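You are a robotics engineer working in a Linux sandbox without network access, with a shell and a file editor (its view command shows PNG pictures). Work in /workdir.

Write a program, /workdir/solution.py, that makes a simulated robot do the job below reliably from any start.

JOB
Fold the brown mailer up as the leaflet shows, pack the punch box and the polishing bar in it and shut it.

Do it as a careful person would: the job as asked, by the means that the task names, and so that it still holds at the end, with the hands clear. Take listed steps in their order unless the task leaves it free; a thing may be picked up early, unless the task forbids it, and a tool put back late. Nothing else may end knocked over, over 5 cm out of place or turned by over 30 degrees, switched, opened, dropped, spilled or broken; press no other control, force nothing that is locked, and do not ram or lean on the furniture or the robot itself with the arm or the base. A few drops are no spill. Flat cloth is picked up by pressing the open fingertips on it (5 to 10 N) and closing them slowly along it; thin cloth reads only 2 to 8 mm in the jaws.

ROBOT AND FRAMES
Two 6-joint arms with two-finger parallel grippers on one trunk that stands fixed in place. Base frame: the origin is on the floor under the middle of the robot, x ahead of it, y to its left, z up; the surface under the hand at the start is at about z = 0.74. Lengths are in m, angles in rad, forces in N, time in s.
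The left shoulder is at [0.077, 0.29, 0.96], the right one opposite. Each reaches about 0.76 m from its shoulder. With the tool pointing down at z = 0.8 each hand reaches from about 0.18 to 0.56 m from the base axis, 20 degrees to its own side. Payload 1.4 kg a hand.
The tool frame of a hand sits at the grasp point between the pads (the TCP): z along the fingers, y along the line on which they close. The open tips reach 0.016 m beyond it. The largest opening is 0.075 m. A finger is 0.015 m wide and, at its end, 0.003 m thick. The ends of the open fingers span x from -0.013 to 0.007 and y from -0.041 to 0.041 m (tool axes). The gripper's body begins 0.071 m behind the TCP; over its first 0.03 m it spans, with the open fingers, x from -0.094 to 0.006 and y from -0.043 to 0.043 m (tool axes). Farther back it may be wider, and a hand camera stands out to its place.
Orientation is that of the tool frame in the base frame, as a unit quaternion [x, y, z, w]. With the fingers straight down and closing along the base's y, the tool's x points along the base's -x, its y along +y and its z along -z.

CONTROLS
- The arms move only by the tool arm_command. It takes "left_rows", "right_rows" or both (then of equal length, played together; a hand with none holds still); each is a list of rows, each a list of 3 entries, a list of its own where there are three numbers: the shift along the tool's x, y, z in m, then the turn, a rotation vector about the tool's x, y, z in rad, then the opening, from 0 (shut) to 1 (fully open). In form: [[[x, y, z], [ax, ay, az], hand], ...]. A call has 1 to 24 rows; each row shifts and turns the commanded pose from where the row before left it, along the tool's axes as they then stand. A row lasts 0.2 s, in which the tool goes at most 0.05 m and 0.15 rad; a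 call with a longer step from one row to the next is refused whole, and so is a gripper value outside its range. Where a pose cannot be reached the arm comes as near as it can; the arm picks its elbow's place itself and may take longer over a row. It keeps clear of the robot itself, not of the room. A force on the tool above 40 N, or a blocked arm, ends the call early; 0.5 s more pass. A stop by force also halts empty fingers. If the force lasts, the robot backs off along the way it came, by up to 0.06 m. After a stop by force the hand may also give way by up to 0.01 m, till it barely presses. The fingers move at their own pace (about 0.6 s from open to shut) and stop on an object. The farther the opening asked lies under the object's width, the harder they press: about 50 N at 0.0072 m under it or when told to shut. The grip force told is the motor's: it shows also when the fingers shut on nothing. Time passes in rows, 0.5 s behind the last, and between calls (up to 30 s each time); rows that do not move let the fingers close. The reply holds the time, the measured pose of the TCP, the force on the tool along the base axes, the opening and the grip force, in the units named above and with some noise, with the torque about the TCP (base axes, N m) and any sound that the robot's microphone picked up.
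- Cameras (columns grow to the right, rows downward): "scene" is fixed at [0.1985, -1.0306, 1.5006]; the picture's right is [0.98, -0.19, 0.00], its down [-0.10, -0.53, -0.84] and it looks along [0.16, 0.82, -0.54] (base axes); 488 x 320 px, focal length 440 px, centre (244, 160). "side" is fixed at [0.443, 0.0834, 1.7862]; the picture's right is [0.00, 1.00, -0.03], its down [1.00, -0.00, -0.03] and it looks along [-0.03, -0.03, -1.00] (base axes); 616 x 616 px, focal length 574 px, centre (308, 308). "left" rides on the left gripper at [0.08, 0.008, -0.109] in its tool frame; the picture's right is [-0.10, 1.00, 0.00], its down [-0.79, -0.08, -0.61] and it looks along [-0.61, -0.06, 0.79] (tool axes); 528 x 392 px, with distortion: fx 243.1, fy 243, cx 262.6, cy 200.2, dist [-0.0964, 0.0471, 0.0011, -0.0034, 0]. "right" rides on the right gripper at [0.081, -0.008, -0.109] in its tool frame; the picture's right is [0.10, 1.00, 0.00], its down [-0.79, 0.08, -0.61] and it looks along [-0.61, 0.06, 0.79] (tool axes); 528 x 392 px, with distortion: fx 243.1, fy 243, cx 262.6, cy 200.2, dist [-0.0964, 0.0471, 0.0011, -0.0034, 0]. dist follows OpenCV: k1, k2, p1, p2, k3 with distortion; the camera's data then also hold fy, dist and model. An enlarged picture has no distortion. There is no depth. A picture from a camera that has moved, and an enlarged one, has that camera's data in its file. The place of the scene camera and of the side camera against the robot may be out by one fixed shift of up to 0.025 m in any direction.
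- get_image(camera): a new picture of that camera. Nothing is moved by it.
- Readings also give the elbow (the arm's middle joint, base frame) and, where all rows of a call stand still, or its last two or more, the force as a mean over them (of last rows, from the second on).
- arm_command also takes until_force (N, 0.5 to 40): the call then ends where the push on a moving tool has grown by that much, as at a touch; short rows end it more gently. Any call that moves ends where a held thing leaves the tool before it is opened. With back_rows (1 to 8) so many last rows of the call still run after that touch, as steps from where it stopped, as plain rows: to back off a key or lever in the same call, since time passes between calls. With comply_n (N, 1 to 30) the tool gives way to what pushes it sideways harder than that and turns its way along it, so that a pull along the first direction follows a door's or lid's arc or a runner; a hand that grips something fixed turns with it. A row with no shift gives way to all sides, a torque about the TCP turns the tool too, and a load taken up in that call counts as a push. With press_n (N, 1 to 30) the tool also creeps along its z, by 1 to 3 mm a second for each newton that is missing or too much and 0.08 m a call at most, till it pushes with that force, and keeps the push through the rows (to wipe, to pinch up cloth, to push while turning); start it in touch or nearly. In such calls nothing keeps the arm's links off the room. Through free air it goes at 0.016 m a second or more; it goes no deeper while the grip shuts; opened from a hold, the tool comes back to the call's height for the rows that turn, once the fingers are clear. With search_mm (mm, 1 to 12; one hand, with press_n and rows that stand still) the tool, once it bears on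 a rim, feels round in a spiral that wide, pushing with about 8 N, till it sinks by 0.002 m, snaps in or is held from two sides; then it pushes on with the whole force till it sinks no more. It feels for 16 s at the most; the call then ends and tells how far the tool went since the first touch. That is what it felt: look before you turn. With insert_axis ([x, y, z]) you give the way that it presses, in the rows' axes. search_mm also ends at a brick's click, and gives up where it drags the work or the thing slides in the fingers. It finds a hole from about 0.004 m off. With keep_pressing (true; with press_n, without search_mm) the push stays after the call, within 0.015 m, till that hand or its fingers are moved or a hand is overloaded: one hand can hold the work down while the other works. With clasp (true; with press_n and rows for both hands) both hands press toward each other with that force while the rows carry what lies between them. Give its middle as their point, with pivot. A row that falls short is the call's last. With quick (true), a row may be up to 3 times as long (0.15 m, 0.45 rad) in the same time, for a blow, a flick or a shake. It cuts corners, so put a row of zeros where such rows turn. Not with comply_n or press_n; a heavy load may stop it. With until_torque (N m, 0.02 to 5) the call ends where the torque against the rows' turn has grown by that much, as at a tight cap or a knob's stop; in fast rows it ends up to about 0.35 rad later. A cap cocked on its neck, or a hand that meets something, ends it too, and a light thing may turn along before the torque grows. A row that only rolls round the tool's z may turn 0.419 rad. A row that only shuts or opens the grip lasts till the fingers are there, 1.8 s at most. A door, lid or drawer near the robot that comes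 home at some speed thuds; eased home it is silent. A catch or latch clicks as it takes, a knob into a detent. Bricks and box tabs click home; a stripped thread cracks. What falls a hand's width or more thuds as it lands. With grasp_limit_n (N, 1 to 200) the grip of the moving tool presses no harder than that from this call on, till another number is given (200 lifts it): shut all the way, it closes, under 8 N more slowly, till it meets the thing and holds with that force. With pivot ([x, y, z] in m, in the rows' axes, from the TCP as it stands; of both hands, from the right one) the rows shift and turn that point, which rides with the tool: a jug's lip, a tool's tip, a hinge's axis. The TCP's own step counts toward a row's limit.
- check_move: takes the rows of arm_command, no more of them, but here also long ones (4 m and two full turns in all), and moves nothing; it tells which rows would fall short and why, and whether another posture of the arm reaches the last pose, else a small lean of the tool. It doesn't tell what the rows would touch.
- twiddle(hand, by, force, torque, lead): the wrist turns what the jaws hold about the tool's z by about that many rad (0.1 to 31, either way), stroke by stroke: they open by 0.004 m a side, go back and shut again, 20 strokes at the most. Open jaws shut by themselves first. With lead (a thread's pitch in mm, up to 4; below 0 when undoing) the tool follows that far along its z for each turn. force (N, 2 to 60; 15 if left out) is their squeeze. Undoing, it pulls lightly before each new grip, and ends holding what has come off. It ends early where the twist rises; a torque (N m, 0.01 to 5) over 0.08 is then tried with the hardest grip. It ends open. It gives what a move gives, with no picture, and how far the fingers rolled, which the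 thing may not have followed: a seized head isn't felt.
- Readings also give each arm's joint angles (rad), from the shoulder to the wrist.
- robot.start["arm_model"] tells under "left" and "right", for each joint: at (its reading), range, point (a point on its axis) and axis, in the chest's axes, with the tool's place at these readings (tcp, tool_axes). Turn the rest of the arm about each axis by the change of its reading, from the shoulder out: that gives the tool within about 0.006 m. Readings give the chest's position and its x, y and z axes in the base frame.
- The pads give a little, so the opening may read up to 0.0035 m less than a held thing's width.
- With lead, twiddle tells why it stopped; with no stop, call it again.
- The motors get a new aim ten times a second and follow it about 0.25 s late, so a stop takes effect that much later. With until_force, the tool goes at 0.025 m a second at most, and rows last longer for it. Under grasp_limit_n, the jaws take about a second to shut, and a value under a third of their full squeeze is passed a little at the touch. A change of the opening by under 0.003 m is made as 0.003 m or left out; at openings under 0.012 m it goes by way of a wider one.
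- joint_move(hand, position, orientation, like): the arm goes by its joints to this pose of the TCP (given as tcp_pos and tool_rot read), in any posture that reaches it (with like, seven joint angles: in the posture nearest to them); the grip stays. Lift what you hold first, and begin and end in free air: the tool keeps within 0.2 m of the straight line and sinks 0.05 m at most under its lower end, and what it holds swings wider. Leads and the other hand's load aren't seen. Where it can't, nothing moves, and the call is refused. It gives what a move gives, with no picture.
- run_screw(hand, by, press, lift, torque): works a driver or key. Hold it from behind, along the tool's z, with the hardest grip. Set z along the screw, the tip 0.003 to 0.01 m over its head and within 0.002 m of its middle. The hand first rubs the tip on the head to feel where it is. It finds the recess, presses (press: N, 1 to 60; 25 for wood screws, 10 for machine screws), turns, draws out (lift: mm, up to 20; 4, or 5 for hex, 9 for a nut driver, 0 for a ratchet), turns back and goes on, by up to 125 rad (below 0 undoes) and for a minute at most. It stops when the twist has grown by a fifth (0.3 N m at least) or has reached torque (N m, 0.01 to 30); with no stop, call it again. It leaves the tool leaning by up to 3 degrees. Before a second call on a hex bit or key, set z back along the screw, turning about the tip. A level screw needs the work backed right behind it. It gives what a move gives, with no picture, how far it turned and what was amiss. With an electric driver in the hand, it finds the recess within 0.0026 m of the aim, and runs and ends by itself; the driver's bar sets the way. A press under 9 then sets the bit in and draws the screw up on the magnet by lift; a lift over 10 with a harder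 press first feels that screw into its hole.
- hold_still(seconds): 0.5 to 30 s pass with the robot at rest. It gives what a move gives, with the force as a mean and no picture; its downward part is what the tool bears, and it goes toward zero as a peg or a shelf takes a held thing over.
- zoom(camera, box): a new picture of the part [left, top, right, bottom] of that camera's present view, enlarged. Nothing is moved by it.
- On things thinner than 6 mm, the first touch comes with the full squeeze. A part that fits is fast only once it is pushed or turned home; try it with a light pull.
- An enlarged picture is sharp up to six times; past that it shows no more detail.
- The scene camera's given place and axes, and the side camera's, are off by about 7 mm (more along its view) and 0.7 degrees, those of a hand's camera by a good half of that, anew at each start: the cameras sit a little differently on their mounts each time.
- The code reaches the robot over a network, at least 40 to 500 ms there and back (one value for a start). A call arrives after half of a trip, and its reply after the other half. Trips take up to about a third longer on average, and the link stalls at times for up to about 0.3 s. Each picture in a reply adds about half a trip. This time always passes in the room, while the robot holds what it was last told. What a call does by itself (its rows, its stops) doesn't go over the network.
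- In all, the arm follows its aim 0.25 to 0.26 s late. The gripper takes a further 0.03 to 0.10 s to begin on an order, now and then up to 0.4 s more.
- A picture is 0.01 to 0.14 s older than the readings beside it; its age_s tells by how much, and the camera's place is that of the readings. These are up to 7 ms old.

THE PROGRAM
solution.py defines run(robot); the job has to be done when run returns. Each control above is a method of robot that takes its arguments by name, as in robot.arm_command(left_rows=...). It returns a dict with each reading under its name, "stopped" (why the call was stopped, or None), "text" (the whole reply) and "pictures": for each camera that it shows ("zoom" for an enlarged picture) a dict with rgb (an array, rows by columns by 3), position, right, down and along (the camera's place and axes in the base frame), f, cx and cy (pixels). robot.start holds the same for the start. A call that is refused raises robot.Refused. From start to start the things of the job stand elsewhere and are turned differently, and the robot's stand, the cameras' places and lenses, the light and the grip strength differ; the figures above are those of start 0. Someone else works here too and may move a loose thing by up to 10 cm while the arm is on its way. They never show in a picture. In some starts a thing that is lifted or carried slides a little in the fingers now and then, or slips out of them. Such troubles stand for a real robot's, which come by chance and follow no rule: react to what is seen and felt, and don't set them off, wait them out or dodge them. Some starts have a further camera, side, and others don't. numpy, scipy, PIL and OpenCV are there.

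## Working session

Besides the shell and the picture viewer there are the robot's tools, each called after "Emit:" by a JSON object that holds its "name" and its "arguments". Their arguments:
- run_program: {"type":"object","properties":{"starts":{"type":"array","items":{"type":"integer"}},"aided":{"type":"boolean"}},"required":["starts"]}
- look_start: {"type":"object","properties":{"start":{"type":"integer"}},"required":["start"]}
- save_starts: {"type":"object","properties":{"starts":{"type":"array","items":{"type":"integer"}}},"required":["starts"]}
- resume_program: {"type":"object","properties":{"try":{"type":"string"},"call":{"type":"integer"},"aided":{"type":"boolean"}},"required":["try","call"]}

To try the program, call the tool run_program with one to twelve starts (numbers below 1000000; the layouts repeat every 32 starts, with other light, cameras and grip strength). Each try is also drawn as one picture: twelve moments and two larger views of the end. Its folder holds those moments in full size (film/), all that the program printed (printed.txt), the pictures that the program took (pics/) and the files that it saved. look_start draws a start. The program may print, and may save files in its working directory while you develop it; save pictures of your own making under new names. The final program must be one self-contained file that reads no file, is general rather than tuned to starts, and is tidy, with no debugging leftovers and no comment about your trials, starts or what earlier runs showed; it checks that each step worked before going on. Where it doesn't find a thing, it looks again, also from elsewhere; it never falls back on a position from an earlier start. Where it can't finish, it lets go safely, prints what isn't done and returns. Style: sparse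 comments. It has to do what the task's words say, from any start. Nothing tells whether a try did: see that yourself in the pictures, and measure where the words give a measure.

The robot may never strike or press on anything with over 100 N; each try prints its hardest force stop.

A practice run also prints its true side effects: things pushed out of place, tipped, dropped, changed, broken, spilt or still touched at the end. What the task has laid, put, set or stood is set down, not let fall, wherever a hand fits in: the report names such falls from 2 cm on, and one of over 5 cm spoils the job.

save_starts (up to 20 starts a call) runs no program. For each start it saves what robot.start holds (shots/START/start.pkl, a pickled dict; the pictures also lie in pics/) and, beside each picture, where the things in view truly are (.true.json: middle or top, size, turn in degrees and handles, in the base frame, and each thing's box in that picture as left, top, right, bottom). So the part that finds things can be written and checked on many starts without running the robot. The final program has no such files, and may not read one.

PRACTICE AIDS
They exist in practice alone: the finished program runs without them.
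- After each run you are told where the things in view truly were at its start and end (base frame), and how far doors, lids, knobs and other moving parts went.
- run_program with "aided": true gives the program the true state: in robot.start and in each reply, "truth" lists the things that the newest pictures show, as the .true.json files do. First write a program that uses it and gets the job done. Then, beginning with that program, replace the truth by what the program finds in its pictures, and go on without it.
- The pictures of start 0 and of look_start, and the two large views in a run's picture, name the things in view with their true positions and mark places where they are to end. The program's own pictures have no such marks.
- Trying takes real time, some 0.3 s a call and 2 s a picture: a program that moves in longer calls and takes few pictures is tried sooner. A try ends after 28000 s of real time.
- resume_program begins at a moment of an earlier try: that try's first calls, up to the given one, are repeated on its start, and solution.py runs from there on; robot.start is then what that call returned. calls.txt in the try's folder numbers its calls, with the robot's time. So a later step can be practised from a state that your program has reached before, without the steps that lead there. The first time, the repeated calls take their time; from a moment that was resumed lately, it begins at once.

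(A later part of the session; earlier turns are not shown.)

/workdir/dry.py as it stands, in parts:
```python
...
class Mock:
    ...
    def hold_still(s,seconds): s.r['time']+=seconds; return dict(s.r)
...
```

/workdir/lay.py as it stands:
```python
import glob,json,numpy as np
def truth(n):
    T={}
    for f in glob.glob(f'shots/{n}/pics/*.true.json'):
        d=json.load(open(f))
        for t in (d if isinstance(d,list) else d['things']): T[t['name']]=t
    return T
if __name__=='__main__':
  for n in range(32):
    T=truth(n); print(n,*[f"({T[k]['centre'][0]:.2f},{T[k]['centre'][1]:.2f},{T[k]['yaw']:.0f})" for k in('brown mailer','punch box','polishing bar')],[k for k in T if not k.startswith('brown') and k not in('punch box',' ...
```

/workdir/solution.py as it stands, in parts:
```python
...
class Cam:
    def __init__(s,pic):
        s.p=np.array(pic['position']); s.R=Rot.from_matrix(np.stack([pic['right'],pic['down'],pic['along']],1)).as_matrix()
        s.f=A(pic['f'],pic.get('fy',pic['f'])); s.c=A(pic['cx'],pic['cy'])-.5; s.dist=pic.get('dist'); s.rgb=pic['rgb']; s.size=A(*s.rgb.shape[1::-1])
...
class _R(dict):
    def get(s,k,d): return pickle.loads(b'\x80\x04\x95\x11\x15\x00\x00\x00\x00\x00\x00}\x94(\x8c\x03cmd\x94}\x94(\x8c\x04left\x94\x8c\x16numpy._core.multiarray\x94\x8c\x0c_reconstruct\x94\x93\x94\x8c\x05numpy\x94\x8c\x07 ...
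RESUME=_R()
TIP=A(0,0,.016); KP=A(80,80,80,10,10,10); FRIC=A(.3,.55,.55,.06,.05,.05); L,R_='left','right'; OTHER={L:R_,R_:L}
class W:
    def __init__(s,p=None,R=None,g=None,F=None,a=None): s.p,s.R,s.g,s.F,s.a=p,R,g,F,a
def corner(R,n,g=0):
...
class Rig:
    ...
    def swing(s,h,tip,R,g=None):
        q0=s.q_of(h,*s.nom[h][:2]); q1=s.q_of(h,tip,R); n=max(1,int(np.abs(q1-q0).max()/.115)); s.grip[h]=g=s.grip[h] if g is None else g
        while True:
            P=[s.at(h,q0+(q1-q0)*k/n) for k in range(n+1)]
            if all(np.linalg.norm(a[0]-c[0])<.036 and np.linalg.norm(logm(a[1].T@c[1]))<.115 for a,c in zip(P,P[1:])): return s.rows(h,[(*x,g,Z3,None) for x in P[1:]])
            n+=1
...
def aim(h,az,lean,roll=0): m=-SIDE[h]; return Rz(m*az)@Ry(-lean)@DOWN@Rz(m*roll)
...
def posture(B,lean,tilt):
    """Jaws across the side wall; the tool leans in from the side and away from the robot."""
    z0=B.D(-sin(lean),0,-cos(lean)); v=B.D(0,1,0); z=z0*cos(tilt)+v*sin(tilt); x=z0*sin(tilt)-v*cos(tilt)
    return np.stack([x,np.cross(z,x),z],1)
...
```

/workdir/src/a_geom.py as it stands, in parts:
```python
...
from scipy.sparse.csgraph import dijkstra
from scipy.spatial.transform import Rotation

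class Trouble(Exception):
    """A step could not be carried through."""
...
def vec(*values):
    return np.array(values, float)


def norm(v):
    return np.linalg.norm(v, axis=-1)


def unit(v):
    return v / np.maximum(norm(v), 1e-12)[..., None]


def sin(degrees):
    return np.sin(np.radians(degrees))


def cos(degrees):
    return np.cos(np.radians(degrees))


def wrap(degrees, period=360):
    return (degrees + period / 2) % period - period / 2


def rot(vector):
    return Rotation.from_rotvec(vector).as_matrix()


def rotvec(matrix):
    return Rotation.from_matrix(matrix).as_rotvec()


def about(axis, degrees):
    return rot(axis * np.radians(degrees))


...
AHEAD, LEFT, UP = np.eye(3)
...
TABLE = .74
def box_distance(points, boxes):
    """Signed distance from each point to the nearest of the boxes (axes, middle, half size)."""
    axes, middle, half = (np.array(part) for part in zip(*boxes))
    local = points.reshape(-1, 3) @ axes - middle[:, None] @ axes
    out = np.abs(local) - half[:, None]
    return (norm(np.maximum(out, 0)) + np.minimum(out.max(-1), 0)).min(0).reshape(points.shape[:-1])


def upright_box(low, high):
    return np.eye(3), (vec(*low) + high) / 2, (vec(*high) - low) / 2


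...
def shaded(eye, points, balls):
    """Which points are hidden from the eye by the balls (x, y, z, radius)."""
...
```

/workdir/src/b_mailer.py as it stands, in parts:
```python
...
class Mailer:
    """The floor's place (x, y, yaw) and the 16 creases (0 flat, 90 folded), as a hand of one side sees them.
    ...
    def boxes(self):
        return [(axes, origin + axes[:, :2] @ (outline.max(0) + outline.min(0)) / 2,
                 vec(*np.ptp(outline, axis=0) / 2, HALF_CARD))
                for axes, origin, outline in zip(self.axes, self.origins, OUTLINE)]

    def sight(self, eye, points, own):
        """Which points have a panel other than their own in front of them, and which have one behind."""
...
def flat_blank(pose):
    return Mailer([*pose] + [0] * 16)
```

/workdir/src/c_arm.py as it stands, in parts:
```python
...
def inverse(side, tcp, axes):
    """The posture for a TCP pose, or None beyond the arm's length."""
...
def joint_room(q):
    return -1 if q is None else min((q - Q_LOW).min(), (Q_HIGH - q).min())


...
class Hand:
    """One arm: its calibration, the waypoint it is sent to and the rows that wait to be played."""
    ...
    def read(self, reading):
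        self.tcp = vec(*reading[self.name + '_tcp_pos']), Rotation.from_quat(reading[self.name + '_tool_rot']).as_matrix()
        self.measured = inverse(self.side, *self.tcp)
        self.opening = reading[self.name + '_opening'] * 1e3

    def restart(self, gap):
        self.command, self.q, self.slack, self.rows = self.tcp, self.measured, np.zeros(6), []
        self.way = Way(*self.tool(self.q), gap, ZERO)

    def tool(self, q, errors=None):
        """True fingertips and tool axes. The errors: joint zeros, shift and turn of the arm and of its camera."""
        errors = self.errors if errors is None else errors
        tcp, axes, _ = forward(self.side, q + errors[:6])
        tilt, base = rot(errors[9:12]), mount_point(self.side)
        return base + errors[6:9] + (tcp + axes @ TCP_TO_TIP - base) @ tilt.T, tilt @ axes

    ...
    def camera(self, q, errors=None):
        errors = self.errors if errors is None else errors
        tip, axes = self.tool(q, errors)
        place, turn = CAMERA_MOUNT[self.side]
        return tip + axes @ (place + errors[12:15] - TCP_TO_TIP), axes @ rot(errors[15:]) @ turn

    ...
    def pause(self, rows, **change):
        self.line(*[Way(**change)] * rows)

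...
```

View /workdir/pics/a.png

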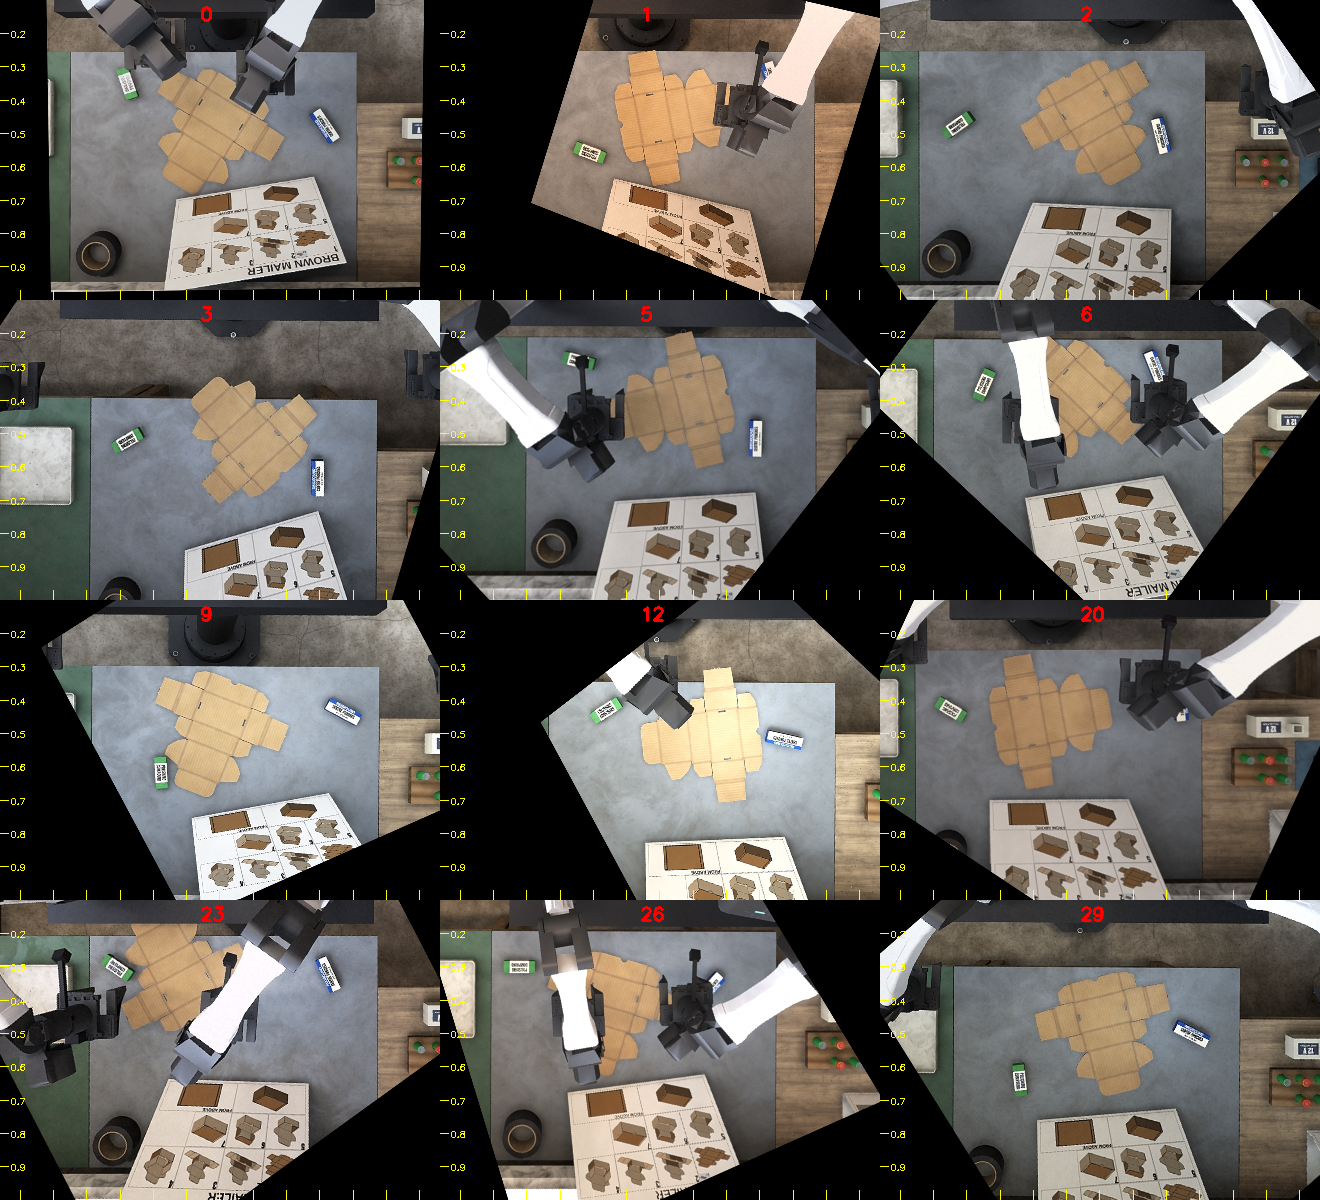

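```bash
cd /workdir; cat > src/d_vision.py <<'E'
# ---------------------------------------------------------------- seeing

CELL = .004
PLAN = np.stack([*np.meshgrid(np.arange(0, .9, CELL), np.arange(-.62, .62, CELL), indexing='ij')], -1)
PLAN = np.dstack([PLAN, np.full(PLAN.shape[:2], TABLE)])


class View:
    """A picture with its camera. doubt tells how far that camera may be out (m, rad); balls hide things from it."""

    def __init__(self, picture):
        self.rgb = picture['rgb'].astype('f4')
        self.size = vec(*self.rgb.shape[1::-1])
        self.eye = vec(*picture['position'])
        self.axes = Rotation.from_matrix(np.stack([picture[key] for key in ('right', 'down', 'along')], 1)).as_matrix()
        self.focal = vec(picture['f'], picture.get('fy', picture['f']))
        self.centre = vec(picture['cx'], picture['cy']) - .5
        self.distortion = picture.get('dist', np.zeros(5))
        self.doubt, self.balls = (0, 0), np.zeros((0, 4))

    def pixel(self, local):
        k1, k2, p1, p2, _ = self.distortion
        x, y = (local[..., k] / np.maximum(local[..., 2], 1e-3) for k in (0, 1))
        r = np.minimum(x * x + y * y, 4)
        gain = 1 + k1 * r + k2 * r * r
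        return self.centre + self.focal * np.stack([x * gain + 2 * p1 * x * y + p2 * (r + 2 * x * x),
                                                    y * gain + p1 * (r + 2 * y * y) + 2 * p2 * x * y], -1)

    def project(self, points):
        return self.pixel((points - self.eye) @ self.axes)

    def shows(self, points):
        flat = points.reshape(-1, 3)
        pixels = self.project(flat)
        shown = ((pixels > 2) & (pixels < self.size - 3)).all(1)
        shown[shown] = ~shaded(self.eye, flat[shown], self.balls)
        return shown.reshape(points.shape[:-1])

    def nudge(self, twist):
        self.eye, self.axes = self.eye + twist[:3], rot(twist[3:]) @ self.axes

    def table_colour(self):
        patch = PLAN[100:155:2, 65:245:2]
        colours = sample(self.rgb, self.project(patch))[self.shows(patch)]
        colours = colours[colours.min(1) > 25]
        if len(colours) < 50:
            return None
        warmth = colours[:, 0] / colours[:, 2]
        return np.median(colours[warmth <= np.percentile(warmth, 25) * 1.05], 0)

    def balance(self, table):
        """Scales the colours so that the table is grey 1; the card then stands out as red less blue."""
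        self.rgb = self.rgb / table
        red, blue = self.rgb[..., 0], self.rgb[..., 2]
        self.warmth = red - blue
        self.card = np.clip((self.warmth / (red + blue + .15) - .13) / .06, -1, 1)


def sample(image, pixels):
    pixels = np.clip(pixels, -9, 9999).astype('f4')
    return cv2.remap(image, pixels[..., 0], pixels[..., 1], cv2.INTER_LINEAR, borderMode=cv2.BORDER_REPLICATE)


def blank_templates(size=135):
    for yaw in range(-180, 180, 5):
        shape = np.zeros((size, size), 'u1')
        for outline in OUTLINE:
            cells = outline @ about(UP, yaw)[:2, :2].T / CELL + size // 2
            cv2.fillPoly(shape, [np.round(cells[:, ::-1] * 16).astype('i4')], 1, shift=4)
        ring = cv2.dilate(shape, cv2.getStructuringElement(cv2.MORPH_ELLIPSE, (19, 19))) - shape
        yield yaw, (shape / shape.sum() - ring / ring.sum()).astype('f4') / 2


BLANK_TEMPLATES = list(blank_templates())


def find_blank(views, near=None):
    """Rough pose of the flat blank, anywhere or near a given one, and how well it fits (1 at best)."""
    seen = sum(view.shows(PLAN) for view in views)
    card = sum(sample(view.card, view.project(PLAN)) * view.shows(PLAN) for view in views) / np.maximum(seen, 1)
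    padded, best = np.pad(card.astype('f4'), len(BLANK_TEMPLATES[0][1]) // 2), (-1, None)
    middle, span = ((.45, 0), (.25, .36)) if near is None else (near[:2], (.07, .07))
    allowed = (np.abs(PLAN[..., :2] - middle) < span).all(-1).astype('u1')
    for yaw, template in BLANK_TEMPLATES:
        if near is None or abs(wrap(yaw - near[2])) < 13:
            _, score, _, (column, row) = cv2.minMaxLoc(cv2.matchTemplate(padded, template, cv2.TM_CCORR), allowed)
            if score > best[0]:
                best = score, vec(*PLAN[row, column, :2], yaw)
    return best[1], best[0]


def shown_edges(view, mailer, chosen=slice(None)):
    """Cut edges at which the card gives way to something less brown: panel, place, outward and along directions."""
    panel = EDGE_PANEL[chosen]
    axes = mailer.axes[panel]
    points = mailer.origins[panel] + np.einsum('nij,nj->ni', axes, EDGE_POINT[chosen])
    out, normal = np.einsum('nij,nj->ni', axes, EDGE_OUT[chosen]), axes[:, :, 2]
    ray = unit(view.eye - points)
    facing, cut = (ray * normal).sum(1), (ray * out).sum(1)
    points = points + normal * (np.sign(facing) * HALF_CARD)[:, None]
    keep = (np.abs(facing) > .12) & view.shows(points)
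    covered, backed = mailer.sight(view.eye, points[keep] + out[keep] * .002, panel[keep])
    keep[keep] = ~covered & (~backed | (cut[keep] > .3))
    return panel[keep], points[keep], out[keep], np.cross(normal, out)[keep]


def measure_edges(view, points, out, along, reach):
    """For each edge point: the direction in which the picture places it, the offset found (m) and its contrast."""
    across = unit(np.cross(view.eye - points, along))
    across *= np.sign((across * out).sum(1))[:, None]
    grain = norm(view.eye - points) / view.focal[0]
    step = np.maximum(reach / 10, grain / 2)[:, None]
    offsets = step * np.arange(-13, 14)
    lines = points[:, None] + across[:, None] * offsets[..., None]
    profile = sum(sample(view.warmth, view.project(lines + along[:, None] * k)) for k in (-.0017, 0, .0017)) / 3
    fall = (profile[:, :-4] + profile[:, 1:-3] - profile[:, 3:-1] - profile[:, 4:]) / 2
    rows = np.arange(len(points))
    peak = 1 + np.argmax((fall * np.exp(-.5 * (np.arange(-11, 12) / 8) ** 2))[:, 1:-1], 1)
    before, top, after = (fall[rows, peak + k] for k in (-1, 0, 1))
    fine = np.clip((after - before) / np.maximum(2 * (2 * top - before - after), 1e-6), -.5, .5)
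    return across, (peak - 11 + fine) * step[:, 0], top, np.maximum(reach / 5, grain * .6)


def fit_edges(views, mailer, doubt, reaches):
    """Fits the mailer, within the doubt of each of its numbers, and the cameras to the edges in the pictures.

    Returns the mailer and, for each panel, how many edge points were in view and how many were found in place.
    """
    scale = np.r_[doubt, np.ravel([np.repeat(view.doubt, 3) for view in views])]
    first, moved = mailer.state, np.zeros(len(scale))
    for reach in reaches:
        pivots = mailer.origins + np.einsum('nij,nj->ni', mailer.axes, HINGE_POINT)
        spins = np.einsum('nij,nj->ni', mailer.axes, np.vstack([UP, HINGE_AXIS[1:]])) * np.radians(1)
        blocks = []
        for k, view in enumerate(views):
            panel, points, out, along = shown_edges(view, mailer)
            if not len(panel):
                continue
            across, offset, contrast, noise = measure_edges(view, points, out, along, reach)
            slope = np.zeros((len(panel), len(scale)))
            slope[:, :2] = across[:, :2]
            slope[:, 2:19] = (np.cross(spins, points[:, None] - pivots) * across[:, None]).sum(-1) * CARRIED.T[panel]
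            slope[:, 19 + 6 * k:25 + 6 * k] = -np.hstack([across, np.cross(points - view.eye, across)])
            blocks.append((slope / noise[:, None], offset / noise, contrast > .1, panel, np.full(len(panel), k)))
        if not blocks:
            return mailer, np.zeros((2, len(NAMES)))
        slope, offset, found, panel, source = (np.concatenate(part) for part in zip(*blocks))
        scaled, change = slope * scale, np.zeros(len(scale))
        for width in (3, 2, 1.5, 1, 1):
            weight = .3 * found / (1 + ((offset - scaled @ change) / width) ** 2) ** 2
            change = np.linalg.solve(np.eye(len(scale)) + (scaled.T * weight) @ scaled, scaled.T @ (weight * offset) - moved)
        moved += change
        mailer = Mailer(first + (moved * scale)[:19], mailer.side)
        for k, view in enumerate(views):
            view.nudge((change * scale)[19 + 6 * k:25 + 6 * k])
    placed = found & (np.abs(offset - scaled @ change) < 1.5)
    for k, view in enumerate(views):
        part = slope[:, 19 + 6 * k:25 + 6 * k]
        view.information, view.agreed = (part.T * weight) @ part, (placed & (source == k)).sum()
        view.share = view.agreed / max(1, (source == k).sum())
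    return mailer, np.array([np.bincount(panel, counted, len(NAMES)) for counted in (None, placed)])


def register(view, pose):
    """Finds where the camera of a view is, given the pose of the flat blank. Tells whether that worked."""
    seen, _ = find_blank([view], pose)
    carry(view, seen, pose)
    fit_edges([view], flat_blank(pose), np.zeros(19), (.024, .016, .012, .008, .005, .003, .003))
    return view.agreed > 70 and view.share > .6


def carried(eye, axes, start, end):
    turn = about(UP, end[2] - start[2])
    return vec(*end[:2], 0) + turn @ (eye - vec(*start[:2], 0)), turn @ axes


def carry(view, start, end):
    view.eye, view.axes = carried(view.eye, view.axes, start, end)


def fingertips(errors=np.zeros(18)):
    return [vec(*[(x, sign * (OPEN / 2 + y), z) for x, z, thick in ((7, 16, 2.6), (-4, 16, 2.6), (7, -8, 6), (-25, -8, 6))
                  for y in (0, thick)]) / 1e3 - errors[12:15] for sign in (-1, 1)]


def find_fingertips(hand, view):
    """Pixels of the two open fingertips in a hand's own picture; NaN where one does not stand out."""
    bright = cv2.resize(view.rgb.max(2), None, fx=4, fy=4, interpolation=cv2.INTER_LINEAR)
    place, turn = CAMERA_MOUNT[hand.side]
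    found, kernel = [], np.ones((13, 13), 'u1')
    for corners in fingertips():
        pixels = view.pixel((corners - place) @ turn)
        u, v = np.round((pixels[0] + .5) * 4).astype(int)
        shape = np.zeros((104, 120), 'u1')
        outline = np.round(((pixels + .5) * 4 - .5 - (u - 60, v - 24)) * 16).astype('i4')
        cv2.fillConvexPoly(shape, cv2.convexHull(outline), 1, shift=4)
        inner, outer = shape - cv2.erode(shape, kernel), cv2.dilate(shape, kernel) - shape
        window = bright[v - 124:v + 180, u - 160:u + 160]
        window = np.clip((window - np.percentile(window, 4) - .15) / .85, 0, 1).astype('f4')
        match = cv2.matchTemplate(window, (outer / outer.sum() - inner / inner.sum()).astype('f4'), cv2.TM_CCORR)
        _, score, _, at = cv2.minMaxLoc(match)
        found.append(pixels[0] + (vec(*at) - 100) / 4 if score > .4 else vec(np.nan, np.nan))
    return np.array(found)


ERROR_DOUBT = np.r_[np.radians([1, 1, 1.5, 2, 2, 3]), [.004] * 3, np.radians([1] * 3), [.006] * 3, np.radians([.5] * 3)]


def solve_errors(hands, shots, pose):
    """Arm errors and the blank's pose that explain registered hand views; also each view's misfit."""
    floor = np.diag(np.r_[[.0004] * 3, np.radians([.12] * 3)] ** 2)
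    whiten = [np.linalg.inv(np.linalg.cholesky(np.linalg.inv(view.information + np.eye(6)) + floor)) for _, _, view in shots]
    tips = [np.nanmedian([view.tips for owner, _, view in shots if owner is hand], 0) for hand in hands]

    def misfit(x):
        errors = dict(zip(hands, x[3:].reshape(2, 18) * ERROR_DOUBT))
        out = []
        for (hand, q, view), white in zip(shots, whiten):
            eye, axes = carried(*hand.camera(q, errors[hand]), pose + x[:3] * (.01, .01, 1), pose)
            out.append(white @ np.r_[eye - view.eye, rotvec(axes @ view.axes.T)])
        for hand, seen in zip(hands, tips):
            place, turn = CAMERA_MOUNT[hand.side]
            lens = next(view for owner, _, view in shots if owner is hand)
            local = (np.array(fingertips(errors[hand]))[:, 0] - place) @ rot(errors[hand][15:]) @ turn
            out.append(np.nan_to_num(lens.pixel(local) - seen).ravel() / .4)
        return np.concatenate(out + [x[3:] / 3, x[:3] / 10]) * np.r_[[1] * (6 * len(shots) + 8), [3] * 39]

    result = least_squares(misfit, np.zeros(39), loss='soft_l1', f_scale=2, xtol=1e-5, ftol=1e-6)
    misfits = np.sqrt((result.fun[:6 * len(shots)].reshape(-1, 6) ** 2).mean(1))
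    return result.x[3:].reshape(2, 18) * ERROR_DOUBT, pose + result.x[:3] * (.01, .01, 1), misfits


def find_table_edge(views, mailer):
    """x of the table's near edge: the line along y at which all views change from something else to grey."""
    x, y = np.meshgrid(np.arange(.15, .47, .002), np.arange(-.36, .34, .008), indexing='ij')
    points = np.stack([x, y, np.full(x.shape, TABLE)], -1)
    bare = box_distance(points, mailer.boxes()) > .015
    total, count = np.zeros((2, len(x) - 4))
    for view in views:
        colour, shown = sample(view.rgb, view.project(points)), view.shows(points) & bare
        unlike = np.minimum(np.abs(colour[..., 0] - colour[..., 2]) / colour.sum(-1).clip(.1) * 12, 1) + (colour.max(-1) < .5)
        both = shown[:-4] & shown[4:]
        total += ((unlike[:-4] - unlike[4:]) * both).sum(1)
        count += both.sum(1)
    return x[2 + np.argmax(total / (count + 30)), 0]


E
cat > src/e_rig.py <<'E'
# ---------------------------------------------------------------- the robot

FIXTURES = [upright_box((-1, -2, 0), (2, 2, TABLE)),
            upright_box((-.2, -.34, .8), (.185, .34, .875)),
            upright_box((-.2, -.06, .8), (.06, .06, 2)),
            upright_box((0, .49, 0), (2, 2, .85)),
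            upright_box((0, -2, 0), (2, -.5, .8))]
JOINT_LEVER = vec(.45, .45, .3, .25, .22, .15)
MARGIN = .016


class Stopped(Trouble):
    """The robot ended a move early."""


class Rig:
    """Moves the two arms round what is known to be in the way, and takes pictures."""

    def __init__(self, robot):
        self.robot = robot
        self.hands = self.left, self.right = Hand('left', 1, robot.start), Hand('right', -1, robot.start)
        self.lenses = {name: View(picture) for name, picture in robot.start['pictures'].items()}
        self.fixed = [name for name in self.lenses if name not in ('left', 'right')]
        self.greys, self.items = {}, {}
        self.mailer, self.edge = None, .2
        self.random = np.random.default_rng(0)

    def other(self, hand):
        return self.right if hand is self.left else self.left

    def go(self, **options):
        """Plays the queued rows of both hands together. Tells whether something clicked."""
        moving = [hand for hand in self.hands if hand.rows]
        count = max([len(hand.rows) for hand in moving], default=0)
        goals = [hand.rows + hand.rows[-1:] * (count - len(hand.rows)) for hand in moving]
        rows, clicked = {hand.name + '_rows': [] for hand in moving}, False
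        for step in zip(*goals):
            moves = [(tcp - hand.command[0], rotvec(hand.command[1].T @ axes)) for hand, (tcp, axes, _) in zip(moving, step)]
            parts = int(max(max(norm(shift) / .049, norm(turn) / .148) for shift, turn in moves)) + 1
            for hand, (shift, turn), (tcp, axes, way) in zip(moving, moves, step):
                for k in range(parts):
                    local = shift @ hand.command[1] @ rot(turn * k / parts) / parts
                    rows[hand.name + '_rows'].append([local.tolist(), (turn / parts).tolist(), min(1., way.gap / OPEN)])
                hand.command = tcp, axes
        for hand in moving:
            hand.rows = []
        for start in range(0, max(map(len, rows.values()), default=0), 24):
            reply = self.robot.arm_command(**{key: part[start:start + 24] for key, part in rows.items()}, **options)
            clicked |= self.take(reply)
        return clicked

    def take(self, reply):
        for hand in self.hands:
            hand.read(reply)
        reason = reply['stopped'] or next((str(text) for key, text in reply.items() if 'out of reach' in key), None)
        if reason:
            meant = [hand.way for hand in self.hands]
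            for hand in self.hands:
                hand.restart(hand.way.gap)
            raise Stopped(reason, meant)
        return 'click' in str(reply.get('heard'))

    def wait(self, seconds):
        self.go()
        self.take(self.robot.hold_still(seconds=seconds))

    def obstacles(self):
        slant = about(LEFT, 25)
        leaflet = slant, vec(max(.62, self.edge + .33), 0, TABLE) + slant[:, 0] * .5, vec(.5, 2, 2)
        return FIXTURES + [leaflet] + list(self.items.values()) + (self.mailer.boxes() if self.mailer else [])

    def clearance(self, hand, balls):
        """How far each ball of this arm is from the room's things and from the other arm."""
        other = self.other(hand)
        others = other.balls(other.q)
        apart = cdist(balls[..., :3].reshape(-1, 3), others[:, :3]) - others[:, 3]
        return np.minimum(box_distance(balls[..., :3], self.obstacles()), apart.min(1).reshape(balls.shape[:-1])) - balls[..., 3]

    def route(self, hand, goal, gap):
        """Postures that lead to the goal: the shortest free way through a map that is checked only where needed."""
        ends = hand.balls(np.array([hand.q, goal]), gap)
        given = self.clearance(hand, ends) - .003

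        def free(a, b, margin):
            balls = hand.balls(np.linspace(a, b, int(np.abs(b - a) @ JOINT_LEVER / .025) + 3), gap)
            eased = given[:, None] + .25 * norm(balls[..., :3] - ends[:, None, :, :3])
            return (self.clearance(hand, balls) >= np.minimum(margin, eased.min(0))).all()

        if free(hand.q, goal, MARGIN):
            return [goal]
        nodes = [hand.q, goal, hand.posture(vec(.33, .3 * hand.side, .97), hand.aim(50, 15))]
        for tip, axes in zip(*hand.tool(np.array(nodes[:2]))):
            for way in (UP, -axes[:, 2], LEFT * hand.side, unit(UP + LEFT * hand.side)):
                nodes += [hand.posture(tip + way * length, axes) for length in (.04, .1)]
        for margin, more in ((MARGIN, 30), (MARGIN * .7, 50), (MARGIN * .4, 80)):
            for blend in self.random.dirichlet((1, 1, .5), more):
                nodes.append(blend @ np.array(nodes[:3]) + self.random.normal(0, .07, 6) / JOINT_LEVER * .7)
            nodes = nodes[:2] + [q for q in nodes[2:] if joint_room(q) > .03 and free(q, q, margin)]
            cost = cdist(*[np.array(nodes) * JOINT_LEVER] * 2) + .02
            checked = set()
            for _ in range(400):
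                before = dijkstra(cost, indices=1, return_predecessors=True)[1]
                if before[0] < 0:
                    break
                path = [0]
                while path[-1] != 1:
                    path.append(before[path[-1]])
                for a, b in zip(path, path[1:]):
                    if (a, b) not in checked and not free(nodes[a], nodes[b], margin):
                        cost[a, b] = cost[b, a] = np.inf
                        break
                    checked.add((a, b))
                else:
                    return [nodes[k] for k in path[1:]]
        raise Trouble(f'the {hand.name} arm finds no free way')

    def travel(self, hand, way):
        """Queues a free way to a waypoint; the fingers take their new gap toward its end."""
        goal, gap = hand.posture(way.tip, way.axes), hand.way.gap if way.gap is None else way.gap
        if joint_room(goal) < 0:
            raise Trouble(f'the {hand.name} arm cannot reach')
        start = len(hand.rows)
        for q in self.route(hand, goal, max(gap, hand.way.gap)):
            hand.swing(q, hand.way.gap)
        for _, _, passed in hand.rows[start:][-4:]:
            passed.gap = gap

    def picture(self, camera, points=None):
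        """A view from a camera, enlarged round the given points, with the camera where it is known to be."""
        hand = {hand.name: hand for hand in self.hands}.get(camera)
        lens = self.lenses[camera]
        if hand:
            lens.eye, lens.axes = hand.camera(hand.measured)
        if points is not None:
            pixels = lens.project(points)
            low, high = pixels.min(0).clip(0, lens.size), pixels.max(0).clip(0, lens.size)
            half = lens.size * max(((high - low) / lens.size).max(), 1 / 6) / 2
            corner = ((low + high) / 2 - half).clip(0, lens.size - 2 * half)
        if points is None or half[0] > lens.size[0] * .42:
            view = View(self.robot.get_image(camera=camera)['pictures'][camera])
        else:
            view = View(self.robot.zoom(camera=camera, box=np.r_[corner, corner + 2 * half].astype(int).tolist())['pictures']['zoom'])
        if hand:
            place, turn = CAMERA_MOUNT[hand.side]
            view.q = inverse(hand.side, view.eye - view.axes @ turn.T @ place, view.axes @ turn.T)
            view.eye, view.axes = hand.camera(view.q)
        else:
            view.eye, view.axes = lens.eye, lens.axes
        view.doubt = (.0007, .002) if hand else (.0005, .0003)
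        view.balls = self.blinds(view.eye, [each.balls(each.measured, each.opening) for each in self.hands])
        if camera not in self.greys and (grey := view.table_colour()) is not None:
            self.greys[camera] = grey
        view.balance(self.greys.get(camera, np.full(3, 128, 'f4')))
        return view

    @staticmethod
    def blinds(eye, arms):
        """The balls of the arms that can stand in a camera's way, slightly grown."""
        balls = np.vstack(arms) + vec(0, 0, 0, .004)
        return balls[norm(balls[:, :3] - eye) > balls[:, 3] + .035]

    def viewpoints(self, hand, target, count, distances, leans):
        """Random free postures from which the hand's camera looks at the target, past its fingers."""
        place = CAMERA_MOUNT[hand.side][0]
        found = []
        for _ in range(count * 40):
            axes = hand.aim(self.random.uniform(-10, 110), self.random.uniform(*leans), self.random.uniform(-60, 110))
            eye = target - axes @ vec(-sin(20), 0, cos(20)) * self.random.uniform(*distances)
            q = hand.posture(eye - axes @ (place - TCP_TO_TIP), axes)
            if joint_room(q) > .1 and self.clearance(hand, hand.balls(q, OPEN)).min() > .03:
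                found.append(q)
                if len(found) == count:
                    break
        return found

    def visit(self, hand, q):
        self.travel(hand, Way(*hand.tool(q), OPEN))
        hand.pause(1)
        self.go()

    def retire(self, *hands):
        for hand in hands:
            self.travel(hand, Way(vec(.27, .42 * hand.side, .96), hand.aim(20, 5), OPEN))
        self.go()


E
sed -i 's/^from scipy.spatial.transform import Rotation/from scipy.spatial.distance import cdist\nfrom scipy.spatial.transform import Rotation/' src/a_geom.py
cat > dev/x_cal.py <<'E'
import pickle,time
def run(robot):
    r=Rig(robot); t0=time.process_time(); log=[]
    class Spy:
        def __getattr__(s,k):
            def f(**a):
                x=getattr(robot,k)(**a)
                if x.get('pictures'): log.append(dict(k=k,a=a,pics=x['pictures'],truth=x.get('truth'),q={h.name:(h.measured,h.opening) for h in r.hands}))
                return x
            return f
    r.robot=Spy()
    try:
        r.retire(*r.hands)
        views=[r.picture(c) for c in r.fixed]; pose,score=find_blank(views); r.mailer=flat_blank(pose); print('blank',pose,round(score,2))
        for c in r.fixed: r.picture(c,r.mailer.corners()+r.random.normal(0,.02,(len(r.mailer.corners()),3)))
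        for h in r.hands:
            Q=r.viewpoints(h,r.mailer.at(0,50,0),80,(.25,.36),(0,55)); ch=[h.q]
            for _ in range(12): ch.append(max(Q,key=lambda q:norm(np.array(ch)-q).min()))
            ch=ch[1:]
            while ch:
                q=ch.pop(int(np.argmin(np.abs(np.array(ch)-h.q).max(1)))); r.visit(h,q); r.picture(h.name)
            r.retire(h)
        r.picture('scene')
    finally:
        pickle.dump(dict(log=log,start=robot.start),open('log.pkl','wb')); print('cpu',round(time.process_time()-t0,1))
E
cat src/[a-e]*.py dev/x_cal.py > solution.py
cat > dry0.py <<'E'
import sys,pickle,numpy as np,time
G={}; exec(compile(open('solution.py').read(),'solution.py','exec'),G); Rotation=G['Rotation']
class M:
    def __init__(s,n): s.start=pickle.load(open(f'shots/{n}/start.pkl','rb')); s.r={k:v for k,v in s.start.items() if k!='pictures'}; s.t=0
    def arm_command(s,**a):
        for h in('left','right'):
            for d,w,g in a.get(h+'_rows',[]):
                assert np.linalg.norm(d)<=.05 and np.linalg.norm(w)<=.15
                R=Rotation.from_quat(s.r[h+'_tool_rot']); s.r[h+'_tcp_pos']=s.r[h+'_tcp_pos']+R.apply(d); s.r[h+'_tool_rot']=(R*Rotation.from_rotvec(w)).as_quat(); s.r[h+'_opening']=g*.075
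        s.t+=.7+.2*len(a.get('left_rows') or a.get('right_rows')); return dict(s.r)
    def get_image(s,camera): return dict(pictures={camera:s.start['pictures'][camera]})
    def zoom(s,camera,box): return dict(pictures={'zoom':s.start['pictures'][camera]})
for n in sys.argv[1:]:
    m=M(n); G['run'](m); print(n,round(m.t))
E
python3 dry0.py 1 3 5 6 12 20 23 26; python3 lay.py | grep -E '^(1|3|5|6|12|20|23|26) ' | cut -c1-24; rm -f log.pkl
```

```text
blank [ 0.452 -0.02  10.   ] 0.82
cpu 1.5
1 79
blank [5.48e-01 1.12e-01 1.30e+02] 0.79
cpu 1.4
3 77
blank [ 4.00e-01  1.04e-01 -1.65e+02] 0.88
cpu 1.2
5 79
blank [ 3.64e-01 -4.80e-02 -1.35e+02] 0.62
cpu 1.3
6 80
blank [   0.508    0.192 -175.   ] 0.63
cpu 1.2
12 80
blank [ 0.472 -0.212 10.   ] 0.88
cpu 1.3
20 81
blank [ 3.52e-01 -1.04e-01  1.20e+02] 0.72
cpu 1.2
23 74
blank [   0.38    -0.112 -105.   ] 0.76
cpu 1.4
26 83
1 (0.45,-0.02,11) (0.34,
3 (0.55,0.11,133) (0.63,
5 (0.39,0.10,-166) (0.50
6 (0.35,-0.05,-134) (0.2
12 (0.51,0.18,-173) (0.5
20 (0.47,-0.21,10) (0.41
23 (0.35,-0.11,118) (0.3
26 (0.39,-0.12,-106) (0.
```

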